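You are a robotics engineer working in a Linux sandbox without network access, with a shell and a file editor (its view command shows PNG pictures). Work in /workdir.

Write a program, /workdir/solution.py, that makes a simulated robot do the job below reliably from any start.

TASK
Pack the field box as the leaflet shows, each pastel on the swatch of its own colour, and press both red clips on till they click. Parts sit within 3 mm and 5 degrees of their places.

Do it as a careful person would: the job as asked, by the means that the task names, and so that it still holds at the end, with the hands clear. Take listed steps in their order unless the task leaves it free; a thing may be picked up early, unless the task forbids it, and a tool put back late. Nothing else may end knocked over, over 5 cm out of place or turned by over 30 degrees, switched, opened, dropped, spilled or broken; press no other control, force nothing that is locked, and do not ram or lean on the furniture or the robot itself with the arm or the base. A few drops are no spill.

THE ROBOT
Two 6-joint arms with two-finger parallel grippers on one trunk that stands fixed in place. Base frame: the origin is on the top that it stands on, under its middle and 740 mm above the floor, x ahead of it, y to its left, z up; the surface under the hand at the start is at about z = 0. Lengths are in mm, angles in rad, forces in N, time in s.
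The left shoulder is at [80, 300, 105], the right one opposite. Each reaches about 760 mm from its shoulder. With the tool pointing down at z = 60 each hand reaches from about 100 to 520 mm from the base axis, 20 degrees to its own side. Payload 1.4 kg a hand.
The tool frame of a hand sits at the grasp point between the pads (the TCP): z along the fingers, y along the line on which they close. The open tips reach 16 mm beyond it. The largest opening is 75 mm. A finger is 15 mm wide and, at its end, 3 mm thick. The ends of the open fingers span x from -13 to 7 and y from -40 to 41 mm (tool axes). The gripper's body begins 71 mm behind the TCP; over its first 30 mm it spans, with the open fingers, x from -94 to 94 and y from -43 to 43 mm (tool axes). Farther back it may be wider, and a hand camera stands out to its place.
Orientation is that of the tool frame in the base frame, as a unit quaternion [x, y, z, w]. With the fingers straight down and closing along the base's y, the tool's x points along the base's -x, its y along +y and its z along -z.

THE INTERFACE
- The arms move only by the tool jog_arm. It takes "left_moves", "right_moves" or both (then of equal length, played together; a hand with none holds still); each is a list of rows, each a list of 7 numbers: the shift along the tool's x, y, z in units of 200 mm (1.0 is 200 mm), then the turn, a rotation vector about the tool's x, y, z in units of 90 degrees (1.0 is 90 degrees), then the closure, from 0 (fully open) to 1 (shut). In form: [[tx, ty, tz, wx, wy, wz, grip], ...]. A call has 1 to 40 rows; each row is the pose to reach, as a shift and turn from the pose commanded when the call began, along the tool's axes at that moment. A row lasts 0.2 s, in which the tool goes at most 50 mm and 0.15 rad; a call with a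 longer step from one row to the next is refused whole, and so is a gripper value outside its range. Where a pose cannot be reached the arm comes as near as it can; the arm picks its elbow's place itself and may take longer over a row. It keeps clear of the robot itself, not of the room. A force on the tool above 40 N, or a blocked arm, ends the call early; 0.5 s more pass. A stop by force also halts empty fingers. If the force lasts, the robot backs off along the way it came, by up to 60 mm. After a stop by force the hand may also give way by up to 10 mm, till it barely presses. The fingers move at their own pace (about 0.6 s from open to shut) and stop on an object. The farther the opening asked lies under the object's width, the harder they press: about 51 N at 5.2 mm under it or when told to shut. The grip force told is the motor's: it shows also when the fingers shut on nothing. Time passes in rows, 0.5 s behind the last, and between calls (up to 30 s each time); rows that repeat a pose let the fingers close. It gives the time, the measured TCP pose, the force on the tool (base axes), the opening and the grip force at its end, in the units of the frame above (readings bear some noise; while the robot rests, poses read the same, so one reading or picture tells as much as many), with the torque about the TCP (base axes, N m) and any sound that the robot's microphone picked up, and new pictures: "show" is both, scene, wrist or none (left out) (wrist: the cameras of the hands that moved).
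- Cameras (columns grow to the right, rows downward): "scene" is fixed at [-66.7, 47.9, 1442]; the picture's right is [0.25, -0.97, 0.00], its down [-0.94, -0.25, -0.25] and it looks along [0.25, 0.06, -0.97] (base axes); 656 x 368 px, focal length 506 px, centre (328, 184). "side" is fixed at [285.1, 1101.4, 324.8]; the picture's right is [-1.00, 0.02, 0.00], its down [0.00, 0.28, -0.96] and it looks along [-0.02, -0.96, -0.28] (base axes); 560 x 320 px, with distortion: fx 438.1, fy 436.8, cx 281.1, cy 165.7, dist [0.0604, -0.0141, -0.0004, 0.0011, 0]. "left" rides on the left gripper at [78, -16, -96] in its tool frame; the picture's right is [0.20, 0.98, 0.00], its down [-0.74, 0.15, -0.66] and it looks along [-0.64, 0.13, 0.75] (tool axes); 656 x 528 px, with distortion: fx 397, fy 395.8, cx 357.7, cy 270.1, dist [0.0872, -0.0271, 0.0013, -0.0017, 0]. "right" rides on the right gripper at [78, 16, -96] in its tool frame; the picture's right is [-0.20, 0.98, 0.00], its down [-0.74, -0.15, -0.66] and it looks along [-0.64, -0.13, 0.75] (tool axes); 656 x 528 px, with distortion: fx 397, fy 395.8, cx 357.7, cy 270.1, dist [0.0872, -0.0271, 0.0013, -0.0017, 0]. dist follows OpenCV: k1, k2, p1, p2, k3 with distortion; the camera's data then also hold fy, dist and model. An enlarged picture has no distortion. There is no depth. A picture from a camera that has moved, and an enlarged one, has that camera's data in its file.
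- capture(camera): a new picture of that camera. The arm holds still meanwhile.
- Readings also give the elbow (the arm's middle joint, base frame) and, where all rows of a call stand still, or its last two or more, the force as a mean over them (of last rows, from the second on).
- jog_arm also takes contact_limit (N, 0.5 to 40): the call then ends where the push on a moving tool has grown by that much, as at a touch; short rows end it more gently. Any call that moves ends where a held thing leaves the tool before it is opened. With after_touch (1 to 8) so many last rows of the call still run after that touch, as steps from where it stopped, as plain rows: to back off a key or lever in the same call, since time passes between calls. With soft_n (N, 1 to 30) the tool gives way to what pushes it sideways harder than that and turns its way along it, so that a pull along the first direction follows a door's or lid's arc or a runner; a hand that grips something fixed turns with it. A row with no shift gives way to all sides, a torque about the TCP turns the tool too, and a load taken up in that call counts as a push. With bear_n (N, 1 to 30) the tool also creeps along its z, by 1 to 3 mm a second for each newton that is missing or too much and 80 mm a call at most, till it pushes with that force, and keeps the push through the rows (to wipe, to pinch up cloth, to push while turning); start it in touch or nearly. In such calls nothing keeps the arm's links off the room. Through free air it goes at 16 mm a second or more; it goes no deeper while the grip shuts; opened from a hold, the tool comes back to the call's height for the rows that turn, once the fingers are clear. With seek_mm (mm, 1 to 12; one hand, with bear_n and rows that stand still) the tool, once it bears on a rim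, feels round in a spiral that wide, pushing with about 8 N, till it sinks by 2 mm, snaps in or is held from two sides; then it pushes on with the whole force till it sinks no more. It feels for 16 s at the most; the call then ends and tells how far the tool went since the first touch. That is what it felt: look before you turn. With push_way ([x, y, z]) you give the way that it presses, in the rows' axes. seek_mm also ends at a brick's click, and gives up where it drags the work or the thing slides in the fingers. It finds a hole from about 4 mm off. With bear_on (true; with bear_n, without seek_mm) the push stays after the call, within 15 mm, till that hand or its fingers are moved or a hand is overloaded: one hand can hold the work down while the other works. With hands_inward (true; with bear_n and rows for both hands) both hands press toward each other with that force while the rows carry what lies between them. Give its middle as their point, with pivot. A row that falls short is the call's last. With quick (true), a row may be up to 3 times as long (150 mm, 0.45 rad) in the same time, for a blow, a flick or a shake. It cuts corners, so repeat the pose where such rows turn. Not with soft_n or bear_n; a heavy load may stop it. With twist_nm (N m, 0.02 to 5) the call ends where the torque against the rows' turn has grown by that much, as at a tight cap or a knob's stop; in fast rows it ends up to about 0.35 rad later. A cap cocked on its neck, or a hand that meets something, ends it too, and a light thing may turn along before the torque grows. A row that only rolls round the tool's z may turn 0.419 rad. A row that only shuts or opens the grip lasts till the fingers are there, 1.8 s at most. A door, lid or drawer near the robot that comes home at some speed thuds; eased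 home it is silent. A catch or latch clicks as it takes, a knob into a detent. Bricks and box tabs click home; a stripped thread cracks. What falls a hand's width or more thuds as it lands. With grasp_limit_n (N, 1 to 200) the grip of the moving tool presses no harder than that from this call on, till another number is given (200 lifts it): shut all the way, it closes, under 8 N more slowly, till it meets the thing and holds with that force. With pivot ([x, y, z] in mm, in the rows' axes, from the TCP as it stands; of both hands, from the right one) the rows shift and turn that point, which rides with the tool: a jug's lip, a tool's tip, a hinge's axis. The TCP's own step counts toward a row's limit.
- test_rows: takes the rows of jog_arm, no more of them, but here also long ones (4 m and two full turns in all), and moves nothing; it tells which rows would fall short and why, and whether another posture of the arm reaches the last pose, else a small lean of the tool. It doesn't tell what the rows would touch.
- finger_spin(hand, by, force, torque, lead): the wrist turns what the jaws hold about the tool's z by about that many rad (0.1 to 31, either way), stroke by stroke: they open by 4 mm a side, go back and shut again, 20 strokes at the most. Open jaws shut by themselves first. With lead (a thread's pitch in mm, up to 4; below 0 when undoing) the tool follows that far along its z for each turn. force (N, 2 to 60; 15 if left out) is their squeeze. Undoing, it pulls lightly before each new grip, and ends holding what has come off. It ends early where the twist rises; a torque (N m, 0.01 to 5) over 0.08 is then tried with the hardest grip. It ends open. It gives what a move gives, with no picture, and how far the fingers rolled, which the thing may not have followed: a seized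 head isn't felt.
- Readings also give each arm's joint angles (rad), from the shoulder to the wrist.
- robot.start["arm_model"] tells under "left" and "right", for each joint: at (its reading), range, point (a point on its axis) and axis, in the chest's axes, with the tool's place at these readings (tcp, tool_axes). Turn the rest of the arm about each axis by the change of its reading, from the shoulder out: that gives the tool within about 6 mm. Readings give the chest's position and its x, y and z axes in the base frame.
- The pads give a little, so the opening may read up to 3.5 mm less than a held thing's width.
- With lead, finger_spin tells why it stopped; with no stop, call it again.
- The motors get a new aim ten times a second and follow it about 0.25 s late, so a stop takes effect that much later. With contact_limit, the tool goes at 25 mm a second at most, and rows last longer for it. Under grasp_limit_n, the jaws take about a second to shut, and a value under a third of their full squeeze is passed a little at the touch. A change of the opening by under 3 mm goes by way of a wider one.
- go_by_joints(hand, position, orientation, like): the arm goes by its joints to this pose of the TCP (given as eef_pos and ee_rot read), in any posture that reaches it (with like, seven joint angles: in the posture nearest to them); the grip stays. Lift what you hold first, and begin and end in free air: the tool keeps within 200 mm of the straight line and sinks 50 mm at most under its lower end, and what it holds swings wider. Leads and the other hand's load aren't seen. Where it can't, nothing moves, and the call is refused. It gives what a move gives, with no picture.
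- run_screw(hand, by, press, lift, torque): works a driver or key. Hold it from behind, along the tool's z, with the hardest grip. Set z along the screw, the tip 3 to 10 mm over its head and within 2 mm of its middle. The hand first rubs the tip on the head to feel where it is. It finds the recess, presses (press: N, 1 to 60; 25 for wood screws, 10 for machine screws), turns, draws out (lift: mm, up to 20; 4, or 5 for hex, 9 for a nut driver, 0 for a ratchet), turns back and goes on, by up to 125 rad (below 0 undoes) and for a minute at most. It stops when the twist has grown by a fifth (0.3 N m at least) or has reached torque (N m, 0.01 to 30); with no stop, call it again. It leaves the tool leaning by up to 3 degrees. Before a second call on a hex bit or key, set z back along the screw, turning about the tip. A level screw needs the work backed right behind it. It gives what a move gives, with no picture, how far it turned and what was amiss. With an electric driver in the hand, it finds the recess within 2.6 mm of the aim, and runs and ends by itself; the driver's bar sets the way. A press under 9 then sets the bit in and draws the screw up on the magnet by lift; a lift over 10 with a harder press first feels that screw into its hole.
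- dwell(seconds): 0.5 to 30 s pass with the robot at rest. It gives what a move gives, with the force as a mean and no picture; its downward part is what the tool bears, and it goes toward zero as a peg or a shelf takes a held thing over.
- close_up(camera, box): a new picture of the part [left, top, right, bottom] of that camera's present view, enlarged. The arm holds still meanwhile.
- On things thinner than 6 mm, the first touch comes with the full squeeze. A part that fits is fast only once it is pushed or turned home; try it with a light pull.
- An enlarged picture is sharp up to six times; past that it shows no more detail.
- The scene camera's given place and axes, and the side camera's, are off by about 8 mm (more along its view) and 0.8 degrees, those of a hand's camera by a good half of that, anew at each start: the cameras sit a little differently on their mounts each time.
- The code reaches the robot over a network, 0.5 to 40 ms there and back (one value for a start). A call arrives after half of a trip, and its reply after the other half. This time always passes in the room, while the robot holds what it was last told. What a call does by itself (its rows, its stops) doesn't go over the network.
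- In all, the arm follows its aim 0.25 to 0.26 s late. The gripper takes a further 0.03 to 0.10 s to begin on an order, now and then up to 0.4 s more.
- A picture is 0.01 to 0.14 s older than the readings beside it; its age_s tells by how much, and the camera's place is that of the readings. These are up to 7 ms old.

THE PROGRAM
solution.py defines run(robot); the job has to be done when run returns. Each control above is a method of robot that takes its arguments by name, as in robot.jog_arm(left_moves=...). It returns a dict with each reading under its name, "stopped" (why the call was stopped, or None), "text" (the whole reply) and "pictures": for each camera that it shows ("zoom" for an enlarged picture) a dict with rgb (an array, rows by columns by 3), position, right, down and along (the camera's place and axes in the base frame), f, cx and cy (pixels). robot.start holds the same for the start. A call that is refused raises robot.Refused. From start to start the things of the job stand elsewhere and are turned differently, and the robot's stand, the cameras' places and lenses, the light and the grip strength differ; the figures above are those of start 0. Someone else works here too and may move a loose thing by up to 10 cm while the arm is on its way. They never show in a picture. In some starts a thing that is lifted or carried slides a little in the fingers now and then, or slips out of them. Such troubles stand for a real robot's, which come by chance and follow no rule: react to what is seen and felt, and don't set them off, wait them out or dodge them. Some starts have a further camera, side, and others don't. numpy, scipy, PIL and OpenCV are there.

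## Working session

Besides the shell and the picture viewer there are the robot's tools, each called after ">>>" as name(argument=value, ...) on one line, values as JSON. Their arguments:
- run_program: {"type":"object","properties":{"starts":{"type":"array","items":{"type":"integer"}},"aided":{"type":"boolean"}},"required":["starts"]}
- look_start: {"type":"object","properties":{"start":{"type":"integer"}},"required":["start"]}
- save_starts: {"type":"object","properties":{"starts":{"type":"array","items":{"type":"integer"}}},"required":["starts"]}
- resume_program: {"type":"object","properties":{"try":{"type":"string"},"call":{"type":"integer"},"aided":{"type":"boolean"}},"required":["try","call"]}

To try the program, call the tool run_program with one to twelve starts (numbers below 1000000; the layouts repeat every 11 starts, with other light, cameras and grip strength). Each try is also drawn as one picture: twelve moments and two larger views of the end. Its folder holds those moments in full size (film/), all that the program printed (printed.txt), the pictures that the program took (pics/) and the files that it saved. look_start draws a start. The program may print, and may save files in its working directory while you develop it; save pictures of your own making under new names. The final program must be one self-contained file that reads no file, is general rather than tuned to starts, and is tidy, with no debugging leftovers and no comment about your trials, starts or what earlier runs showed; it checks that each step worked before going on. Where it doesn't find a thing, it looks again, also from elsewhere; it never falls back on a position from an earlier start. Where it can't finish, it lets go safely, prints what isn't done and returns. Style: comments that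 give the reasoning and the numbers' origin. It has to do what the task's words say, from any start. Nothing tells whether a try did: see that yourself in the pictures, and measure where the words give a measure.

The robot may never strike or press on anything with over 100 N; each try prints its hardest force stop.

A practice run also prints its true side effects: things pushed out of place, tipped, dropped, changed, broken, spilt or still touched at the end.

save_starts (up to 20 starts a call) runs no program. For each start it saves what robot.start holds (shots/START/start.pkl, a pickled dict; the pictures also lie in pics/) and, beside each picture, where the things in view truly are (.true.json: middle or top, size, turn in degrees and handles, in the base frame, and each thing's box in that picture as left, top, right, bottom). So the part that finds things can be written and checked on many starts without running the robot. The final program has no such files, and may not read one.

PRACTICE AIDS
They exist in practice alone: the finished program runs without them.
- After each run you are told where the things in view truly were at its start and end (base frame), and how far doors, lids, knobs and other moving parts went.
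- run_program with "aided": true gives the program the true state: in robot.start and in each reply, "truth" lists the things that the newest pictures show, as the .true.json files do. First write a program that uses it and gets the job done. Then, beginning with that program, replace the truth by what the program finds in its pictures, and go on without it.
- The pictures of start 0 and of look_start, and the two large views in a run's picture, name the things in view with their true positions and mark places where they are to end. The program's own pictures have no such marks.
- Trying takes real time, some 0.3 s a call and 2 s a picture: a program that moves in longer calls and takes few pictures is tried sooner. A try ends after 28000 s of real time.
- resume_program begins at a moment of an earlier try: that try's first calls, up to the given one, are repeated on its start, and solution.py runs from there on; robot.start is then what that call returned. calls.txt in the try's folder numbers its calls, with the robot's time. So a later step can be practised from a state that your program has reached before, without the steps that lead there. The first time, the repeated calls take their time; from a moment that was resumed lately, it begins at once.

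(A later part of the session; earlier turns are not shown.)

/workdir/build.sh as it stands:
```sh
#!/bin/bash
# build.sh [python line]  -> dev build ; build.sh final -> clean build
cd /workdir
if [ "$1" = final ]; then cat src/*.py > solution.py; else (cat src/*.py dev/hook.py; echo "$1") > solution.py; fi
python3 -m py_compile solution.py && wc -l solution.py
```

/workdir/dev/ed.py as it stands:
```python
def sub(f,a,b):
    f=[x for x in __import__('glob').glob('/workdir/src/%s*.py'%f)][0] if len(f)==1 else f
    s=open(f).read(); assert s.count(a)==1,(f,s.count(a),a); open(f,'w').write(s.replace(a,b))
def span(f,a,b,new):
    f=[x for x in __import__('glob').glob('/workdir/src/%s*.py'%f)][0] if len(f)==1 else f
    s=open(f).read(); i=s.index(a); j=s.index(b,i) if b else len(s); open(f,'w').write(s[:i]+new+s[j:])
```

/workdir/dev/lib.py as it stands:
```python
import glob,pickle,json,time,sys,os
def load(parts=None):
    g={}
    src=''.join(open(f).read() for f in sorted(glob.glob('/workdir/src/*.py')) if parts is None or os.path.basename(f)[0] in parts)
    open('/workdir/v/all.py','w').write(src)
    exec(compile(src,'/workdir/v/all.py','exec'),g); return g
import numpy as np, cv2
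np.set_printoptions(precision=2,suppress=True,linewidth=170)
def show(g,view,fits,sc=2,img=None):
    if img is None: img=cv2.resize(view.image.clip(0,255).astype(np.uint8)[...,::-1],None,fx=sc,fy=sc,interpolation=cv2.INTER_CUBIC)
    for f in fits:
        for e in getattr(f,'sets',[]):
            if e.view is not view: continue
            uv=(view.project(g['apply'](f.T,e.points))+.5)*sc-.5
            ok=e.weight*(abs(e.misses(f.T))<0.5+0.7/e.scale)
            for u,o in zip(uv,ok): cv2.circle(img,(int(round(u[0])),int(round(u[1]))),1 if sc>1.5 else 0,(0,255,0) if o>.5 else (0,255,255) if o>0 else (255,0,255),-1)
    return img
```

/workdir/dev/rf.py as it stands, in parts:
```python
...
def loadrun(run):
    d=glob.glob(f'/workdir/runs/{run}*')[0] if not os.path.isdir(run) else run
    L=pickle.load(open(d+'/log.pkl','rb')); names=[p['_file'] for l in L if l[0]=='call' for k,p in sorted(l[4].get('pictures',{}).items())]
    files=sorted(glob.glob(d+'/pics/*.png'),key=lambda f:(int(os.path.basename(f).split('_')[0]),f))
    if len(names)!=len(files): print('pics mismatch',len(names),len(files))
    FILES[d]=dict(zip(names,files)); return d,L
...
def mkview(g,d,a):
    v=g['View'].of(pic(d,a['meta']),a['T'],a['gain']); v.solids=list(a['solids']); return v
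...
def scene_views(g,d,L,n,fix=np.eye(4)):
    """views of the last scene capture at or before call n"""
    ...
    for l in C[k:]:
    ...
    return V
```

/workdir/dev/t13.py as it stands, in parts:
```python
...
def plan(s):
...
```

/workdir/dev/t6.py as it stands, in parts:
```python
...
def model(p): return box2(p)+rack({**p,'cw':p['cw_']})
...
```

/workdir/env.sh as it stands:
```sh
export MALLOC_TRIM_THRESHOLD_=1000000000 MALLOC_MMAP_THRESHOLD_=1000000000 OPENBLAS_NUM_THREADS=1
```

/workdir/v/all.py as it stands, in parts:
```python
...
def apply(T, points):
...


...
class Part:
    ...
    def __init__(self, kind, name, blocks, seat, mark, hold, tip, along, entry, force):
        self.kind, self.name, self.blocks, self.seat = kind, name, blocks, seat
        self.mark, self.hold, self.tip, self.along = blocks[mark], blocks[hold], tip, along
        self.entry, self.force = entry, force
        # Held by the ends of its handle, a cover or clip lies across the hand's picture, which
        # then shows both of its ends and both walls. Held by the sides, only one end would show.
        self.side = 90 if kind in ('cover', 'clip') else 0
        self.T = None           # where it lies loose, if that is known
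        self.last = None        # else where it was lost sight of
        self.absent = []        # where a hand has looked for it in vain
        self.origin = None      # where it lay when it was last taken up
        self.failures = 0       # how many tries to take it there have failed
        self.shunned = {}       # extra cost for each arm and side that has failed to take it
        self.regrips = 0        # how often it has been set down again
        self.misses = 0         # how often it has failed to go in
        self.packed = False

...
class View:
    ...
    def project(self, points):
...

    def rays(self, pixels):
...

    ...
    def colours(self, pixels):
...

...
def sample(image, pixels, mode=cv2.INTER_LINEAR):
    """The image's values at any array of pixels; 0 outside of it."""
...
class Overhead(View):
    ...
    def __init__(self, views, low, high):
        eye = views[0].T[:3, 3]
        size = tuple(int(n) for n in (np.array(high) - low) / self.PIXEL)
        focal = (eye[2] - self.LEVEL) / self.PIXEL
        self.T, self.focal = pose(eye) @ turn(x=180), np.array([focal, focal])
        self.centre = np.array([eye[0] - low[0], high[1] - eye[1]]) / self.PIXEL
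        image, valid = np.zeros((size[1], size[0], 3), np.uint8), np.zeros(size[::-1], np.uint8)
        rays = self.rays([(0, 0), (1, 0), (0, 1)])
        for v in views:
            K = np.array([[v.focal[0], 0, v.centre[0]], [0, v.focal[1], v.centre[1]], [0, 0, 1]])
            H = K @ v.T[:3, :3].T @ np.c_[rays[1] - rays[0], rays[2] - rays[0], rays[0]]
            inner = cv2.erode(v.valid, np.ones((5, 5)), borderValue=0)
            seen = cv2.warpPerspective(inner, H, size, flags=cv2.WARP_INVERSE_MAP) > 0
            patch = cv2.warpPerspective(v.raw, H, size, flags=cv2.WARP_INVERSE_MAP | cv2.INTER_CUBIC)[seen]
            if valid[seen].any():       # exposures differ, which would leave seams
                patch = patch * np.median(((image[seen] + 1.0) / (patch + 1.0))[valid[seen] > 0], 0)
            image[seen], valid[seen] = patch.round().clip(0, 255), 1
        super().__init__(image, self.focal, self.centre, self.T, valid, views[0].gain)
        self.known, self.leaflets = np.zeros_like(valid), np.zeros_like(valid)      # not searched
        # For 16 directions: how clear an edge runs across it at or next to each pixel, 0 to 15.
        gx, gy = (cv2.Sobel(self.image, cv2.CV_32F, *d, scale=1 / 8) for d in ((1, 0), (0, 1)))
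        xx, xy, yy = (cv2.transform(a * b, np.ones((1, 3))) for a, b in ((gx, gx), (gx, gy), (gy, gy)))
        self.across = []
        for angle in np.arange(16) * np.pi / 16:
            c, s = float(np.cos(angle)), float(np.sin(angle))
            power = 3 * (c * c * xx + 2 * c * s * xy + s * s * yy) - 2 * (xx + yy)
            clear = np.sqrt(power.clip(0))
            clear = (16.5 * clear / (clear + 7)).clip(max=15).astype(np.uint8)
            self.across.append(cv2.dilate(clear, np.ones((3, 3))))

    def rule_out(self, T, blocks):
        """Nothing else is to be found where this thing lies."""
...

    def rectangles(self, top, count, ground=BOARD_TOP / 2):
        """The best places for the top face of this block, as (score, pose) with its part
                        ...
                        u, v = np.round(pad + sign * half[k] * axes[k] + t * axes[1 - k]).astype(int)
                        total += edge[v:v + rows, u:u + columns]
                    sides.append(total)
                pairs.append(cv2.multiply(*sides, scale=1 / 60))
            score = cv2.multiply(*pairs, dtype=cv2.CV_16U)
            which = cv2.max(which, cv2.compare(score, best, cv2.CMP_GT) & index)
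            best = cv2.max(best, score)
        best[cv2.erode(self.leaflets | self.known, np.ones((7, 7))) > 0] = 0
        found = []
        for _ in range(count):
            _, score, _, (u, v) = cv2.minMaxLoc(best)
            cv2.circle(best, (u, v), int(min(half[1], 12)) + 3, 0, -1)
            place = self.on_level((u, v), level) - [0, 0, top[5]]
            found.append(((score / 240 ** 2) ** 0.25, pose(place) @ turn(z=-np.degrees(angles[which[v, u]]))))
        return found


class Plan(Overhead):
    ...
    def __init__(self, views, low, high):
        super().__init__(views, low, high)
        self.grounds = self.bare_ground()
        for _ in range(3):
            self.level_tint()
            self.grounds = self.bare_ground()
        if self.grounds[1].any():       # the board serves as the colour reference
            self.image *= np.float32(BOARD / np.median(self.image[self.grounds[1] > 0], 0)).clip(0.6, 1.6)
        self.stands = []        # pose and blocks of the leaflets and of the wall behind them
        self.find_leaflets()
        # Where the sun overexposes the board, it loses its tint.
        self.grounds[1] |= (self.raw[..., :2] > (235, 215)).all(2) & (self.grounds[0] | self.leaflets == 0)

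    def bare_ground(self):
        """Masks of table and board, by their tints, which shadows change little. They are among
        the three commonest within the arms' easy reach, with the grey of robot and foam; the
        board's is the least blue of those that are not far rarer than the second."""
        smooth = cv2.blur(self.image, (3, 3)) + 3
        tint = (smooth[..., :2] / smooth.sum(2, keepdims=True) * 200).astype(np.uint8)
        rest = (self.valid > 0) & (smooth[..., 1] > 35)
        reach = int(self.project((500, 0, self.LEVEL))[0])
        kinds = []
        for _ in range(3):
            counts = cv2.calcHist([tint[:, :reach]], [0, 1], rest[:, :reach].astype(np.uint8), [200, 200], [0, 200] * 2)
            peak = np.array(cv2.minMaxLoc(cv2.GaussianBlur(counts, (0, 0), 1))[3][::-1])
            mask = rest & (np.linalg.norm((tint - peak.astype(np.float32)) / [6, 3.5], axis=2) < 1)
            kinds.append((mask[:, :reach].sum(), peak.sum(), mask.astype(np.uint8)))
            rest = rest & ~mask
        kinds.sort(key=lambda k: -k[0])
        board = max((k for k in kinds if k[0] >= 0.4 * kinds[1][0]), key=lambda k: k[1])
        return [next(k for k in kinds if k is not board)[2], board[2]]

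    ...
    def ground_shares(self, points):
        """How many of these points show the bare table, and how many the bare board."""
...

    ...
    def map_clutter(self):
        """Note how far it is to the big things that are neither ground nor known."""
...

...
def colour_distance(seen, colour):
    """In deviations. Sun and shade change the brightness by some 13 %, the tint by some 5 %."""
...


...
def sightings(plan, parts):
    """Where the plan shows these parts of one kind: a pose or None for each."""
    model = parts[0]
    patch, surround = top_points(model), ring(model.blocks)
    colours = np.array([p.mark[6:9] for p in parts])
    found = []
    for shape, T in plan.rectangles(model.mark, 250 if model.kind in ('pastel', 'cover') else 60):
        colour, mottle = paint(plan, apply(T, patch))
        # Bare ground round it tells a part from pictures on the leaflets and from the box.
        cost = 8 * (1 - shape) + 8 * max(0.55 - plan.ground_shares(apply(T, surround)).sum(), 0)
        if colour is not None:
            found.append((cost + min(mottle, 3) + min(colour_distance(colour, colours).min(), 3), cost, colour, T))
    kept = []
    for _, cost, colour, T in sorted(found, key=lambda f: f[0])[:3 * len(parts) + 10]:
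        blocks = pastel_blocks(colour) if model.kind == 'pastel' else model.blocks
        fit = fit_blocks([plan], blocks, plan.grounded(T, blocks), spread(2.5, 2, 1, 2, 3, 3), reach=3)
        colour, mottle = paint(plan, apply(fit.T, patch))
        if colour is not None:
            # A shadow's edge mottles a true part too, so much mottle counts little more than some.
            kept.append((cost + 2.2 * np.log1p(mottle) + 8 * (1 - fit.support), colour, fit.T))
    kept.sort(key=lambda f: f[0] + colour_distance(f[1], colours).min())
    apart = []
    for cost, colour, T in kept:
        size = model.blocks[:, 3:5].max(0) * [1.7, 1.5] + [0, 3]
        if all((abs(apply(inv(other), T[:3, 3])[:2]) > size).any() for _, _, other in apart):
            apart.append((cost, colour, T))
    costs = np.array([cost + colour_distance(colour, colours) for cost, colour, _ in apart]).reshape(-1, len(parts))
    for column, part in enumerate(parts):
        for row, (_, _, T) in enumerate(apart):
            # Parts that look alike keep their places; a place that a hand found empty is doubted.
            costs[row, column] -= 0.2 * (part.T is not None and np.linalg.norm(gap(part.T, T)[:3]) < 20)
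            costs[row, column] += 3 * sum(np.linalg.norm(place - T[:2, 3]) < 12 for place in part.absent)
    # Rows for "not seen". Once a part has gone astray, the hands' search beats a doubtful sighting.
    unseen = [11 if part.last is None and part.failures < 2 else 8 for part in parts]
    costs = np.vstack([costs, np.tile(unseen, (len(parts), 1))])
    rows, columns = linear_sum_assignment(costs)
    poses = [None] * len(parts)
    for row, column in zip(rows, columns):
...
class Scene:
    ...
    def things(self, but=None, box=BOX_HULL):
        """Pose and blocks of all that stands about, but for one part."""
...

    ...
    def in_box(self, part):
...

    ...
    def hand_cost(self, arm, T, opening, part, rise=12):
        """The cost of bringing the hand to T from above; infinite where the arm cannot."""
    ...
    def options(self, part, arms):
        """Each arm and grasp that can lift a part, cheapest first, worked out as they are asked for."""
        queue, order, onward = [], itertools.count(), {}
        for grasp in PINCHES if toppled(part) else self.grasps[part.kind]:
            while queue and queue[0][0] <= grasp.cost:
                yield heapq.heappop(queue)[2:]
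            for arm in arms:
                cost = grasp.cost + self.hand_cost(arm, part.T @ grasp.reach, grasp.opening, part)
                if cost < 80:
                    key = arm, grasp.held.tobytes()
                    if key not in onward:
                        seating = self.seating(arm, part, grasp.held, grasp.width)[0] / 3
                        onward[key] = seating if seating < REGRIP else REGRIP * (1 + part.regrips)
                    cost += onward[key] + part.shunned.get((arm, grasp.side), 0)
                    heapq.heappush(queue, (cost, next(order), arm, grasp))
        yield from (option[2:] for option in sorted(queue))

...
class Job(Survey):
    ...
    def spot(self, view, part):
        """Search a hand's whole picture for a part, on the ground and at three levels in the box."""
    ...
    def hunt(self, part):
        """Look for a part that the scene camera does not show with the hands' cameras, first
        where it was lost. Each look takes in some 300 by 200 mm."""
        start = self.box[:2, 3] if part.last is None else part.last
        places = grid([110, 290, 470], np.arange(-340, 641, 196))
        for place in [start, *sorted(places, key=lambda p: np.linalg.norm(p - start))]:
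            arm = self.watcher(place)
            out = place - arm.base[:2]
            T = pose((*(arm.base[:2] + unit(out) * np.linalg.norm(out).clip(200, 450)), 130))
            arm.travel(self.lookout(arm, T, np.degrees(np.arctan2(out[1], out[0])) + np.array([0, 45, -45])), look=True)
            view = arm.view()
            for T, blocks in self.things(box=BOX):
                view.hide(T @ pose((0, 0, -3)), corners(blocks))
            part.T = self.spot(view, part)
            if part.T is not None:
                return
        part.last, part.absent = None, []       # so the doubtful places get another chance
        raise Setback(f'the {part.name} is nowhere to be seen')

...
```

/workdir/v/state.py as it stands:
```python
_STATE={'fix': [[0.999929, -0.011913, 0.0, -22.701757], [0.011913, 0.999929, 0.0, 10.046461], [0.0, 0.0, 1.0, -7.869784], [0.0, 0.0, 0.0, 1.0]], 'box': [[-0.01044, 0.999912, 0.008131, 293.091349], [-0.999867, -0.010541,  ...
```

View /workdir/v/r.png

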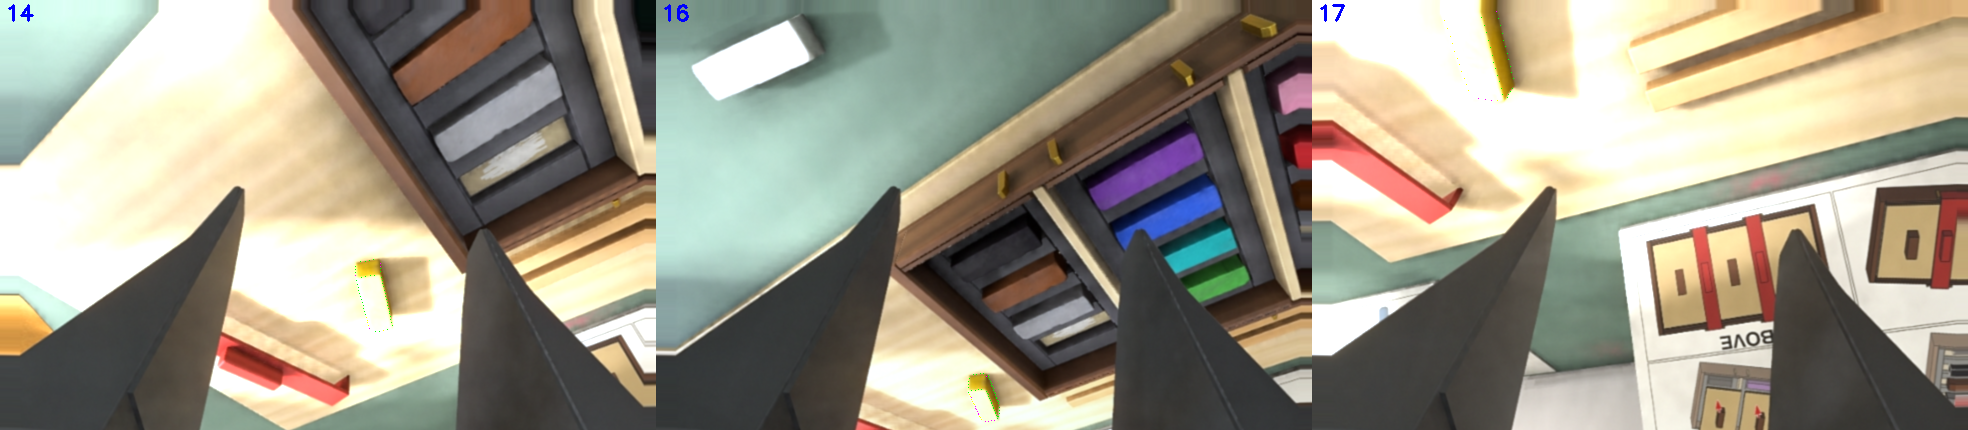

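```bash
cd /workdir/dev; . ../env.sh; grep -E "grip 15" ../runs/048_start130/trace.txt | sed -n 13,17p; cat > e103.py <<'E'
from ed import *
sub('d','''        # Where the sun overexposes the board, it loses its tint.
        self.grounds[1] |= (self.raw[..., :2] > (235, 215)).all(2) & (self.grounds[0] | self.leaflets == 0)
''','''        # Where the sun overexposes a light thing, it loses its tint. Mostly that is the board.
        self.glare = np.uint8((self.raw[..., :2] > (235, 215)).all(2))
        self.grounds[1] |= self.glare & ~(self.grounds[0] | self.leaflets)
''')
sub('d','''    found = []
    for shape, T in plan.rectangles(model.mark''','''
    def unlike(colour, T):
        """The colour's distance from each part's. An overexposed top may be any light one's."""
        bleached = sample(plan.glare, plan.project(apply(T, patch)), cv2.INTER_NEAREST).mean() > 0.8
        return np.minimum(colour_distance(colour, colours), np.where(bleached & (colours[:, 0] > 200), 4.5, np.inf))
    found = []
    for shape, T in plan.rectangles(model.mark''')
sub('d','min(colour_distance(colour, colours).min(), 3)','min(unlike(colour, T).min(), 3)')
sub('d','f[0] + colour_distance(f[1], colours).min()','f[0] + unlike(*f[1:]).min()')
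sub('d','[cost + colour_distance(colour, colours) for cost, colour, _ in apart]','[cost + unlike(colour, T) for cost, colour, T in apart]')
sub('d','''        return np.minimum(colour_distance(colour, colours), np.where(bleached & (colours[:, 0] > 200), 4.5, np.inf))
''','''        distances = colour_distance(colour, colours)
        return np.where(bleached & (colours[:, 0] > 200), np.minimum(distances, 2.5 + distances / 5), distances)
''')
sub('b','''        self.failures = 0 ''','''        self.searches = 0       # how often the hands have searched the whole table in vain
        self.failures = 0 ''')
sub('h','''        where it was lost. Each look takes in some 300 by 200 mm."""
''','''        where it was lost. Each look takes in some 300 by 200 mm. What hides in glare or behind
        a wall from one side shows from another, so each new search turns the hand another way."""
        turns = np.array(([0, 45, -45], [90, 60], [-90, -60])[part.searches % 3])
''')
sub('h',' + np.array([0, 45, -45])), look=True)',' + turns), look=True)')
sub('h','''        part.last, part.absent = None, []  ''','''        part.searches += 1
        part.last, part.absent = None, []  ''')
sub('f','''            for arm in arms:
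                cost = grasp.cost + self.hand_cost(arm, part.T @ grasp.reach, grasp.opening, part)
''','''            # Open fingers could straddle a wall of the box, so there they must have room to close too.
            openings = [grasp.opening] + [grasp.width + 4] * int(self.in_box(part))
            for arm in arms:
                cost = grasp.cost + max(self.hand_cost(arm, part.T @ grasp.reach, o, part) for o in openings)
''')
E
PYTHONPATH=. python3 e103.py; cat > g6.py <<'E'
from rf import *
import itertools
g=load()
class Fake:
    def __init__(s,L): s.start=L[0][4]
def job(d,L,n):
    S=[l for l in L if l[0]=='state' and l[1]>=n][0][2]; l=[l for l in L if l[0]=='survey' and l[1]==n][0]
    st=dict(L[0][4],pictures={k:dict(position=[0,0,0],right=[1,0,0],down=[0,1,0],along=[0,0,1]) for k in('left','right')})
    class R: start=st
    j=g['Job'](R); j.fix,j.box=l[2]['fix'],l[2]['box']; j.racks=[np.array(T) for T in S['racks']]
    by={p.name:p for p in j.parts}
    for nm,T,pk in l[2]['parts']: by[nm].packed=pk
    for a,(o,m,gn,aim,c) in zip(j.arms,S['arms']): a.offsets,a.mount,a.gain=map(np.array,(o,m,gn))
    V=scene_views(g,d,L,n,j.fix); m=j.box[1,3]*.5+100
    j.plan=g['Plan'](V,(-20,m-640),(740,m+640)); j.plan.rule_out(j.box,g['BOX_HULL'])
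    for kind in('cover','clip','divider','pastel'):
        P=[p for p in j.parts if p.kind==kind and not p.packed]
        for p,T in zip(P,g['sightings'](j.plan,P) if P else []):
            p.T=T
            if T is not None: j.plan.rule_out(T,p.blocks)
    j.plan.map_clutter(); return j,by
if __name__=='__main__':
    lsa=g['linear_sum_assignment']
    def L2(c):
        r,k=lsa(c); f=sys._getframe(1); A,P=f.f_locals['apart'],f.f_locals['parts']; free=[i for i in range(len(A)) if i not in r]
        if P[0].kind=='pastel': print(' '.join('%s %.1f/%.1f'%(P[j].name[:4],c[i,j] if i<len(A) else 99,min([c[m,j] for m in free]+[99])) for i,j in zip(r,k)))
        return r,k
    g['linear_sum_assignment']=L2
    d,L=loadrun('046_start130')
    for n in (42,64,152,251,397,530):
        j,by=job(d,L,n); p=by['yellow pastel']; print(n,None if p.T is None else (p.T[:3,3].round(),[(a.name,gr.side,round(gr.cost,1)) for a,gr in itertools.islice(j.options(p,j.arms),2)]))
    d,L=loadrun('048_start130'); j,by=job(d,L,[l[1] for l in L if l[0]=='survey' and l[1]<=347][-1])
    p=by['white pastel']; p.T=g['pose']((235,207,32))@g['turn'](z=-89); t=time.time()
    print([(a.name,gr.side,gr.opening,round(gr.cost,1)) for a,gr in itertools.islice(j.options(p,j.arms),6)],time.time()-t)
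E
python3 g6.py | sed 's/np.float64//g; s/np.int64//g'
```

```text
[355] l grip 15 at [234. 209.  58.] w26.7 f11
[377] l grip 15 at [234. 202.  57.] w26.4 f15
[399] l grip 15 at [235. 208.  58.] w26.2 f16
[421] l grip 15 at [234. 203.  56.] w26.4 f16
[610] l grip 15 at [234. 201.  57.] w28.5 f14
red  2.3/15.9 whit 2.3/10.7 purp 2.8/17.2 gree 3.0/14.3 oran 3.1/11.1 grey 3.5/11.0 brow 3.9/10.9 blue 4.1/20.5 pink 7.9/11.2 blac 5.1/11.4 teal 5.2/21.0 yell 99.0/12.1
42 None
whit 2.1/10.6 red  2.3/15.9 purp 2.7/17.0 oran 3.1/11.1 gree 3.2/14.1 grey 3.3/10.9 brow 3.9/10.9 blue 4.1/20.4 pink 8.1/11.2 blac 5.1/10.9 teal 5.2/20.9 yell 99.0/12.1
64 None
red  2.0/16.0 purp 2.6/16.3 gree 2.8/14.6 oran 3.0/11.2 pink 6.9/11.4 grey 3.3/11.6 brow 4.0/10.9 blue 4.2/15.1 whit 4.4/10.8 teal 5.1/16.3 blac 5.5/10.5 yell 99.0/12.2
152 None
whit 1.7/10.5 purp 2.8/17.0 gree 3.1/14.1 grey 3.5/11.0 brow 4.0/11.2 blue 4.1/20.4 teal 5.2/20.9 blac 5.3/11.1 yell 99.0/12.2
251 None
whit 2.0/10.6 gree 3.1/14.8 grey 3.2/11.1 teal 3.4/21.0 brow 4.0/11.2 blac 5.3/10.6 yell 99.0/12.3
397 None
yell 99.0/12.5
530 None
whit 10.8/11.0 yell 99.0/12.0
[('left', (90), (70.0), (5.0)), ('left', (90), (70.0), (5.7)), ('left', (90), (70.0), (5.7)), ('left', (90), (64.0), (6.5)), ('left', (90), (64.0), (7.2)), ('left', (90), (64.0), (7.2))] 6.498154401779175
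```

```bash
cd /workdir/dev; . ../env.sh; cat > g7.py <<'E'
from g6 import *
d,L=loadrun('046_start130')
lsa=g['linear_sum_assignment']
def L2(c):
    f=sys._getframe(1).f_locals; P=f['plan']
    if f['parts'][0].kind=='pastel':
        F=sorted(f['found'],key=lambda x:x[0])
        for k,(a,cost,col,T) in enumerate(F):
            if np.linalg.norm(T[:2,3]-[398,-13])<8: print(' found',k,round(a,1),round(cost,1),col,P.ground_shares(g['apply'](T,f['surround'])),np.median(g['sample'](P.raw,P.project(g['apply'](T,f['patch']))),0))
        for cost,col,T in f['kept']:
            if np.linalg.norm(T[:2,3]-[398,-13])<8: print(' kept',round(cost,1),f['unlike'](col,T)[[p.name[:4] for p in f['parts']].index('yell')])
    return lsa(c)
g['linear_sum_assignment']=L2
for n in (42,152,530): print(n); job(d,L,n)
E
python3 g7.py
```

```text
42
 found 33 6.9 3.6 [206.22 216.65 156.94] [0.   0.31] [233. 232. 159.]
 kept 7.5 9.540620474586035
152
 found 27 6.8 3.5 [207.77 218.78 155.35] [0.   0.33] [234. 233. 156.]
 kept 7.8 9.27649574247123
530
 found 27 8.0 4.7 [201.5  212.5  153.55] [0.   0.22] [233. 232. 159.]
```

```bash
cd /workdir/dev; . ../env.sh; cat > e104.py <<'E'
from ed import *
sub('d','''        self.glare = np.uint8((self.raw[..., :2] > (235, 215)).all(2))
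''','')
sub('d','''        rays = self.rays([(0, 0), (1, 0), (0, 1)])
''','''        rays, self.glare = self.rays([(0, 0), (1, 0), (0, 1)]), np.zeros_like(valid)
''')
sub('d','''            if valid[seen].any():   ''','''            self.glare[seen] = (patch[:, 0] > 248) & (patch[:, 1] > 230)
            if valid[seen].any():   ''')
E
PYTHONPATH=. python3 e104.py; python3 g7.py; python3 g6.py | sed 's/np.float64//g; s/np.int64//g'; cat > g8.py <<'E'
from g6 import *
d,L=loadrun('046_start130'); j,by=job(d,L,42); P=j.plan; img=P.raw[...,::-1].copy(); img[P.clutter==0]//=2; img[P.glare>0]//=np.array([1,1,2],np.uint8)
for T,b in j.things(): cv2.polylines(img,[cv2.convexHull(P.project(g['apply'](T,g['corners'](b))).reshape(-1,2).astype(np.int32))],True,(0,0,255),1)
cv2.imwrite('/workdir/v/r.png',np.rot90(img).copy())
a=[l for l in L if l[0]=='fit' and l[1]==44][0][3]; p=by['yellow pastel']; p.T=None; print('spot at 44:',j.spot(mkview(g,d,a),p))
E
python3 g8.py
```

```text
42
 found 11 5.0 1.7 [206.22 216.65 156.94] [0. 1.] [233. 232. 159.]
 kept 5.5 4.408124094917207
152
 found 13 5.1 1.7 [207.77 218.78 155.35] [0.   0.99] [234. 233. 156.]
 kept 6.0 4.355299148494246
530
 found 0 5.3 2.1 [201.5  212.5  153.55] [0. 1.] [233. 232. 159.]
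 kept 6.1 4.3911588174860245
red  2.3/15.9 pink 4.9/11.2 purp 2.8/16.7 gree 3.0/14.9 oran 3.1/11.1 grey 3.5/11.0 brow 3.9/10.9 blue 4.1/20.2 whit 4.2/9.7 blac 5.1/11.4 teal 5.2/20.8 yell 9.9/12.1
42 (array([397., -13.,   8.]), [('left', (0), (0.7)), ('left', (0), (2.2))])
pink 4.8/11.2 red  2.3/15.9 purp 2.7/15.0 oran 3.1/11.1 gree 3.2/14.4 grey 3.3/10.5 brow 3.9/10.9 blue 4.1/18.4 whit 4.3/8.5 blac 5.1/10.0 teal 5.2/19.1 yell 9.7/12.1
64 (array([397., -13.,   8.]), [('left', (0), (0.7)), ('left', (0), (2.2))])
red  2.0/16.0 purp 2.6/14.5 gree 2.8/14.0 oran 3.0/11.2 pink 5.7/11.4 grey 3.3/10.0 brow 4.0/10.9 blue 4.2/17.9 whit 4.4/9.2 teal 5.1/18.6 blac 5.5/9.6 yell 10.4/12.2
152 (array([397., -14.,   8.]), [('left', (0), (0.7)), ('left', (0), (2.2))])
whit 1.7/10.4 purp 2.8/15.3 gree 3.1/14.7 grey 3.5/10.8 blue 4.1/18.6 brow 4.1/11.2 blac 5.2/10.2 teal 5.2/19.3 yell 9.9/12.2
251 (array([397., -13.,   8.]), [('left', (0), (0.7)), ('left', (0), (2.2))])
whit 2.0/9.8 gree 3.1/14.6 grey 3.2/10.6 teal 3.4/19.2 brow 4.0/11.2 blac 5.3/10.3 yell 10.5/12.3
397 (array([397., -13.,   8.]), [('left', (0), (0.7)), ('left', (0), (2.2))])
yell 10.5/12.5
530 (array([397., -13.,   8.]), [('left', (0), (0.7)), ('left', (0), (2.2))])
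whit 9.1/9.9 yell 10.6/12.0
[('left', (90), (70.0), (5.0)), ('left', (90), (70.0), (5.7)), ('left', (90), (70.0), (5.7)), ('left', (90), (64.0), (6.5)), ('left', (90), (64.0), (7.2)), ('left', (90), (64.0), (7.2))] 5.78525185585022
spot at 44: None
```

View /workdir/v/r.png

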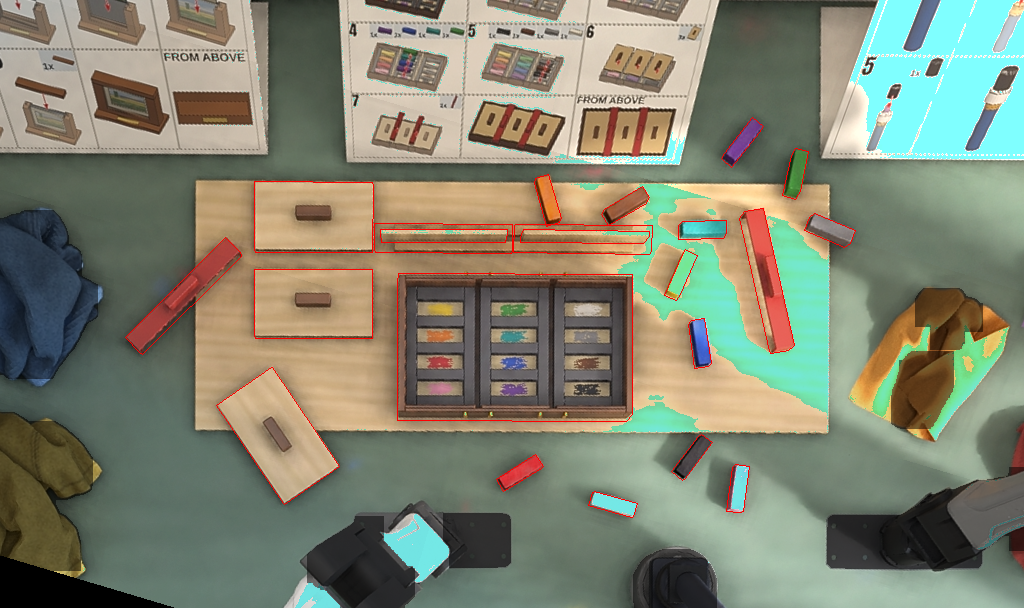

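```bash
cd /workdir/dev; . ../env.sh; cat > e105.py <<'E'
from ed import *
span('d','''
    def unlike(colour, T):''','''    found = []
    for shape, T in plan.rectangles(model''','')
sub('d','min(unlike(colour, T).min(), 3)','min(colour_distance(colour, colours).min(), 3)')
sub('d','f[0] + unlike(*f[1:]).min()','f[0] + colour_distance(f[1], colours).min()')
sub('d','[cost + unlike(colour, T) for cost, colour, T in apart]','[cost + colour_distance(colour, colours) for cost, colour, _ in apart]')
sub('d','''        for row, (_, _, T) in enumerate(apart):
''','''        for row, (cost, _, T) in enumerate(apart):
            # An overexposed thing of the right shape may be any light part that is not seen elsewhere.
            if cost < 7 and part.mark[6] > 200 and sample(plan.glare, plan.project(apply(T, patch))).mean() > 0.8:
                costs[row, column] = min(costs[row, column], 9 + costs[row, column] / 10)
''')
span('d','''        # Where the sun overexposes a light''','''
    def bare_ground''','''        # Where the sun overexposes the board, it loses its tint; a yellow cloth keeps less blue.
        pale = self.glare & (self.image[..., 2] > 0.7 * self.image[..., 1])
        self.grounds[1] |= pale & ~(self.grounds[0] | self.leaflets)
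''')
E
PYTHONPATH=. python3 e105.py; python3 g6.py | sed 's/np.float64//g; s/np.int64//g'; python3 g8.py; diff -r src_045 ../src; cd ..; ./build.sh ""
```

```text
red  2.3/15.9 whit 2.3/9.7 purp 2.8/16.7 gree 3.0/14.9 oran 3.1/11.1 grey 3.5/11.0 brow 3.9/10.9 blue 4.1/20.2 pink 7.9/11.2 blac 5.1/11.4 teal 5.2/20.8 yell 10.5/12.1
42 (array([397., -13.,   8.]), [('left', (0), (0.7)), ('left', (0), (2.2))])
whit 2.1/8.5 red  2.3/15.9 purp 2.7/15.0 oran 3.1/11.1 gree 3.2/14.4 grey 3.3/10.5 brow 3.9/10.9 blue 4.1/18.4 pink 8.1/11.2 blac 5.1/10.0 teal 5.2/19.1 yell 10.5/12.1
64 (array([397., -13.,   8.]), [('left', (0), (0.7)), ('left', (0), (2.2))])
red  2.0/16.0 purp 2.6/14.5 gree 2.8/14.0 oran 3.0/11.2 pink 6.9/11.4 grey 3.3/10.0 brow 4.0/10.9 blue 4.2/17.9 whit 4.4/9.2 teal 5.1/18.6 blac 5.5/9.6 yell 10.5/12.2
152 (array([397., -14.,   8.]), [('left', (0), (0.7)), ('left', (0), (2.2))])
whit 1.7/10.4 purp 2.8/15.3 gree 3.1/14.7 grey 3.5/10.8 blue 4.1/18.6 brow 4.1/11.2 blac 5.2/10.2 teal 5.2/19.3 yell 10.5/12.2
251 (array([397., -13.,   8.]), [('left', (0), (0.7)), ('left', (0), (2.2))])
whit 2.0/9.8 gree 3.1/14.6 grey 3.2/10.6 teal 3.4/19.2 brow 4.0/11.2 blac 5.3/10.3 yell 10.6/12.3
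397 (array([397., -13.,   8.]), [('left', (0), (0.7)), ('left', (0), (2.2))])
yell 10.6/12.5
530 (array([397., -13.,   8.]), [('left', (0), (0.7)), ('left', (0), (2.2))])
whit 9.1/9.9 yell 10.6/12.0
[('left', (90), (70.0), (5.0)), ('left', (90), (70.0), (5.7)), ('left', (90), (70.0), (5.7)), ('left', (90), (64.0), (6.5)), ('left', (90), (64.0), (7.2)), ('left', (90), (64.0), (7.2))] 5.3770551681518555
spot at 44: None
diff -r src_045/b_kit.py ../src/b_kit.py
91c91,93
<         self.shunned = {}       # extra cost for each arm and side that has failed to take it there
---
>         self.searches = 0       # how often the hands have searched the whole table in vain
>         self.failures = 0       # how many tries to take it there have failed
>         self.shunned = {}       # extra cost for each arm and side that has failed to take it
94a97,101
> 
>     def lose(self):
>         """Give up the place where it was thought to lie."""
>         self.T, self.last, self.failures = None, self.T[:2, 3], 0
>         self.absent.append(self.last)
diff -r src_045/d_find.py ../src/d_find.py
15c15
<         rays = self.rays([(0, 0), (1, 0), (0, 1)])
---
>         rays, self.glare = self.rays([(0, 0), (1, 0), (0, 1)]), np.zeros_like(valid)
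21a22
>             self.glare[seen] = (patch[:, 0] > 248) & (patch[:, 1] > 230)
92a94,96
>         # Where the sun overexposes the board, it loses its tint; a yellow cloth keeps less blue.
>         pale = self.glare & (self.image[..., 2] > 0.7 * self.image[..., 1])
>         self.grounds[1] |= pale & ~(self.grounds[0] | self.leaflets)
355c359,362
<         for row, (_, _, T) in enumerate(apart):
---
>         for row, (cost, _, T) in enumerate(apart):
>             # An overexposed thing of the right shape may be any light part that is not seen elsewhere.
>             if cost < 7 and part.mark[6] > 200 and sample(plan.glare, plan.project(apply(T, patch))).mean() > 0.8:
>                 costs[row, column] = min(costs[row, column], 9 + costs[row, column] / 10)
359c366,368
<     costs = np.vstack([costs, np.full((len(parts),) * 2, 11.0)])        # rows for "not seen"
---
>     # Rows for "not seen". Once a part has gone astray, the hands' search beats a doubtful sighting.
>     unseen = [11 if part.last is None and part.failures < 2 else 8 for part in parts]
>     costs = np.vstack([costs, np.tile(unseen, (len(parts), 1))])
diff -r src_045/f_plan.py ../src/f_plan.py
143a144,145
>             # Open fingers could straddle a wall of the box, so there they must have room to close too.
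>             openings = [grasp.opening] + [grasp.width + 4] * int(self.in_box(part))
145c147
<                 cost = grasp.cost + self.hand_cost(arm, part.T @ grasp.reach, grasp.opening, part)
---
>                 cost = grasp.cost + max(self.hand_cost(arm, part.T @ grasp.reach, o, part) for o in openings)
diff -r src_045/g_job.py ../src/g_job.py
88c88
<                 if T is not None:       # else a hand will look where it was last seen
---
>                 if T is not None:
90a91,92
>                 elif part.failures > 1:     # until then a hand tries where it was last seen
>                     part.lose()
diff -r src_045/h_work.py ../src/h_work.py
68,69c68,71
<                 if (mottle > 2 or inside != (ground > BOARD_TOP) or likeness(colour, part.mark[6:9]) < 0.5
<                         or colour_distance(colour, part.mark[6:9]) > colour_distance(colour, np.array(rivals)).min()):
---
>                 if mottle > 2 or inside != (ground > BOARD_TOP) or likeness(colour, part.mark[6:9]) < 0.5:
>                     continue
>                 own, wood, *others = colour_distance(colour, np.array([part.mark[6:9], BOARD, *rivals]))
>                 if own > min(wood + 2, *others):    # a rack's rail is nearly as wide as a pastel
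74c76,77
<                 if (fit.support - 0.2 * odd > best[0] and fit.count > 30 and fit.T[2, 3] > ground - 10
---
>                 score = fit.support - 0.2 * odd - 0.15 * sum(np.linalg.norm(p - fit.T[:2, 3]) < 25 for p in part.absent)
>                 if (score > best[0] and fit.count > 30 and fit.T[2, 3] > ground - 10
76c79
<                     best = fit.support - 0.2 * odd, fit.T
---
>                     best = score, fit.T
92c95,97
<         where it was lost. Each look takes in some 300 by 200 mm."""
---
>         where it was lost. Each look takes in some 300 by 200 mm. What hides in glare or behind
>         a wall from one side shows from another, so each new search turns the hand another way."""
>         turns = np.array(([0, 45, -45], [90, 60], [-90, -60])[part.searches % 3])
99c104
<             arm.travel(self.lookout(arm, T, np.degrees(np.arctan2(out[1], out[0])) + np.array([0, 45, -45])), look=True)
---
>             arm.travel(self.lookout(arm, T, np.degrees(np.arctan2(out[1], out[0])) + turns), look=True)
105a111,112
>         part.searches += 1
>         part.last, part.absent = None, []       # so the doubtful places get another chance
118c125
<         def fit_within(aside, height, tilt, yaw):
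---
>         def fit_within(aside, height, tilt, yaw, shift=0):
120c127
<             return fit_blocks([view], part.blocks, guess, slack, normal=up)
---
>             return fit_blocks([view], part.blocks, guess @ pose((shift, 0, 0)), slack, normal=up)
121a129,132
>         if part.kind == 'divider' and fit.support < 0.95:
>             # Its long edges fit wherever it ends. Count the points found, as an end may be out of view.
>             slid = [fit_within(4, 2, 1.5, 1.5, shift) for shift in (-36, -24, -12, 12, 24, 36)]
>             fit = max(fit, *slid, key=lambda f: (f.support - 0.4) * f.count - 4 * (f in slid))
129,130c140
<             part.T, part.last = None, part.T[:2, 3]
<             part.absent.append(part.last)
---
>             part.lose()
168a179
>         part.failures += 1
182c193
<         part.shunned.clear()
---
>         part.failures, part.shunned = 0, {}
513,514c524,525
<             for part in parts * 2:
<                 if self.setbacks < 12:  # else three parts in a row have failed
---
>             for part in parts * 3:
>                 if self.setbacks < 12:  # else three turns in a row have failed
2245 solution.py
```

View /workdir/v/r.png

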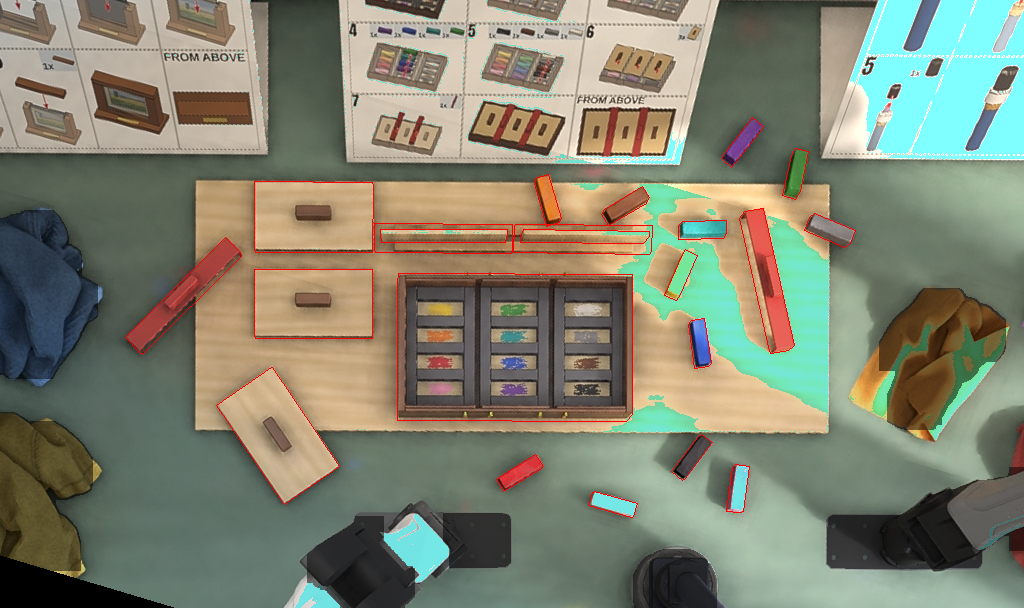

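```bash
cd /workdir; ls; ls dev | head -80; wc -l solution.py src/*; cat build.sh; ls runs 2>/dev/null | tail
```

```text
__pycache__
build.sh
dev
env.sh
mont.py
pics
runs
shots
solution.py
src
start0
v
ba.py
cal.pkl
cand_045.py
drop.py
e1.py
e101.py
e102.py
e103.py
e104.py
e105.py
e2.py
e3.py
e4.py
e5.py
e81.py
e82.py
e88.py
e90.py
e93.py
e94.py
ed.py
final_039.py
final_045.py
fit0.py
g1.py
g2.py
g3.py
g4.py
g5.py
g6.py
g7.py
g8.py
hook.py
k0.py
kin.py
lib.py
mk.py
mkd.py
mv.py
ov.sh
p1.py
p2.py
p3.py
p4.py
r130.txt
replay.py
rf.py
rr.py
rs.py
s130.pkl
solution_019.py
src_026
src_030
src_032
src_034
src_035
src_038
src_045
t1.py
t10.py
t100.py
t101.py
t102.pkl
t102.py
t103.py
t104.py
t105.py
t106.py
t107.py
t108.py
t109.py
t11.py
t12.py
t13.py
t14.py
t15.py
t16.py
t17.py
t18.py
t19.py
  2245 solution.py
    91 src/a_geom.py
   178 src/b_kit.py
   253 src/c_fit.py
   375 src/d_find.py
   312 src/e_arm.py
   192 src/f_plan.py
   173 src/g_job.py
   547 src/h_work.py
  4366 total
#!/bin/bash
# build.sh [python line]  -> dev build ; build.sh final -> clean build
cd /workdir
if [ "$1" = final ]; then cat src/*.py > solution.py; else (cat src/*.py dev/hook.py; echo "$1") > solution.py; fi
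python3 -m py_compile solution.py && wc -l solution.py
045_start133
045_start135
045_start136
045_start137
045_start138
045_start139
045_start178
046_start130
047_start130
048_start130
```

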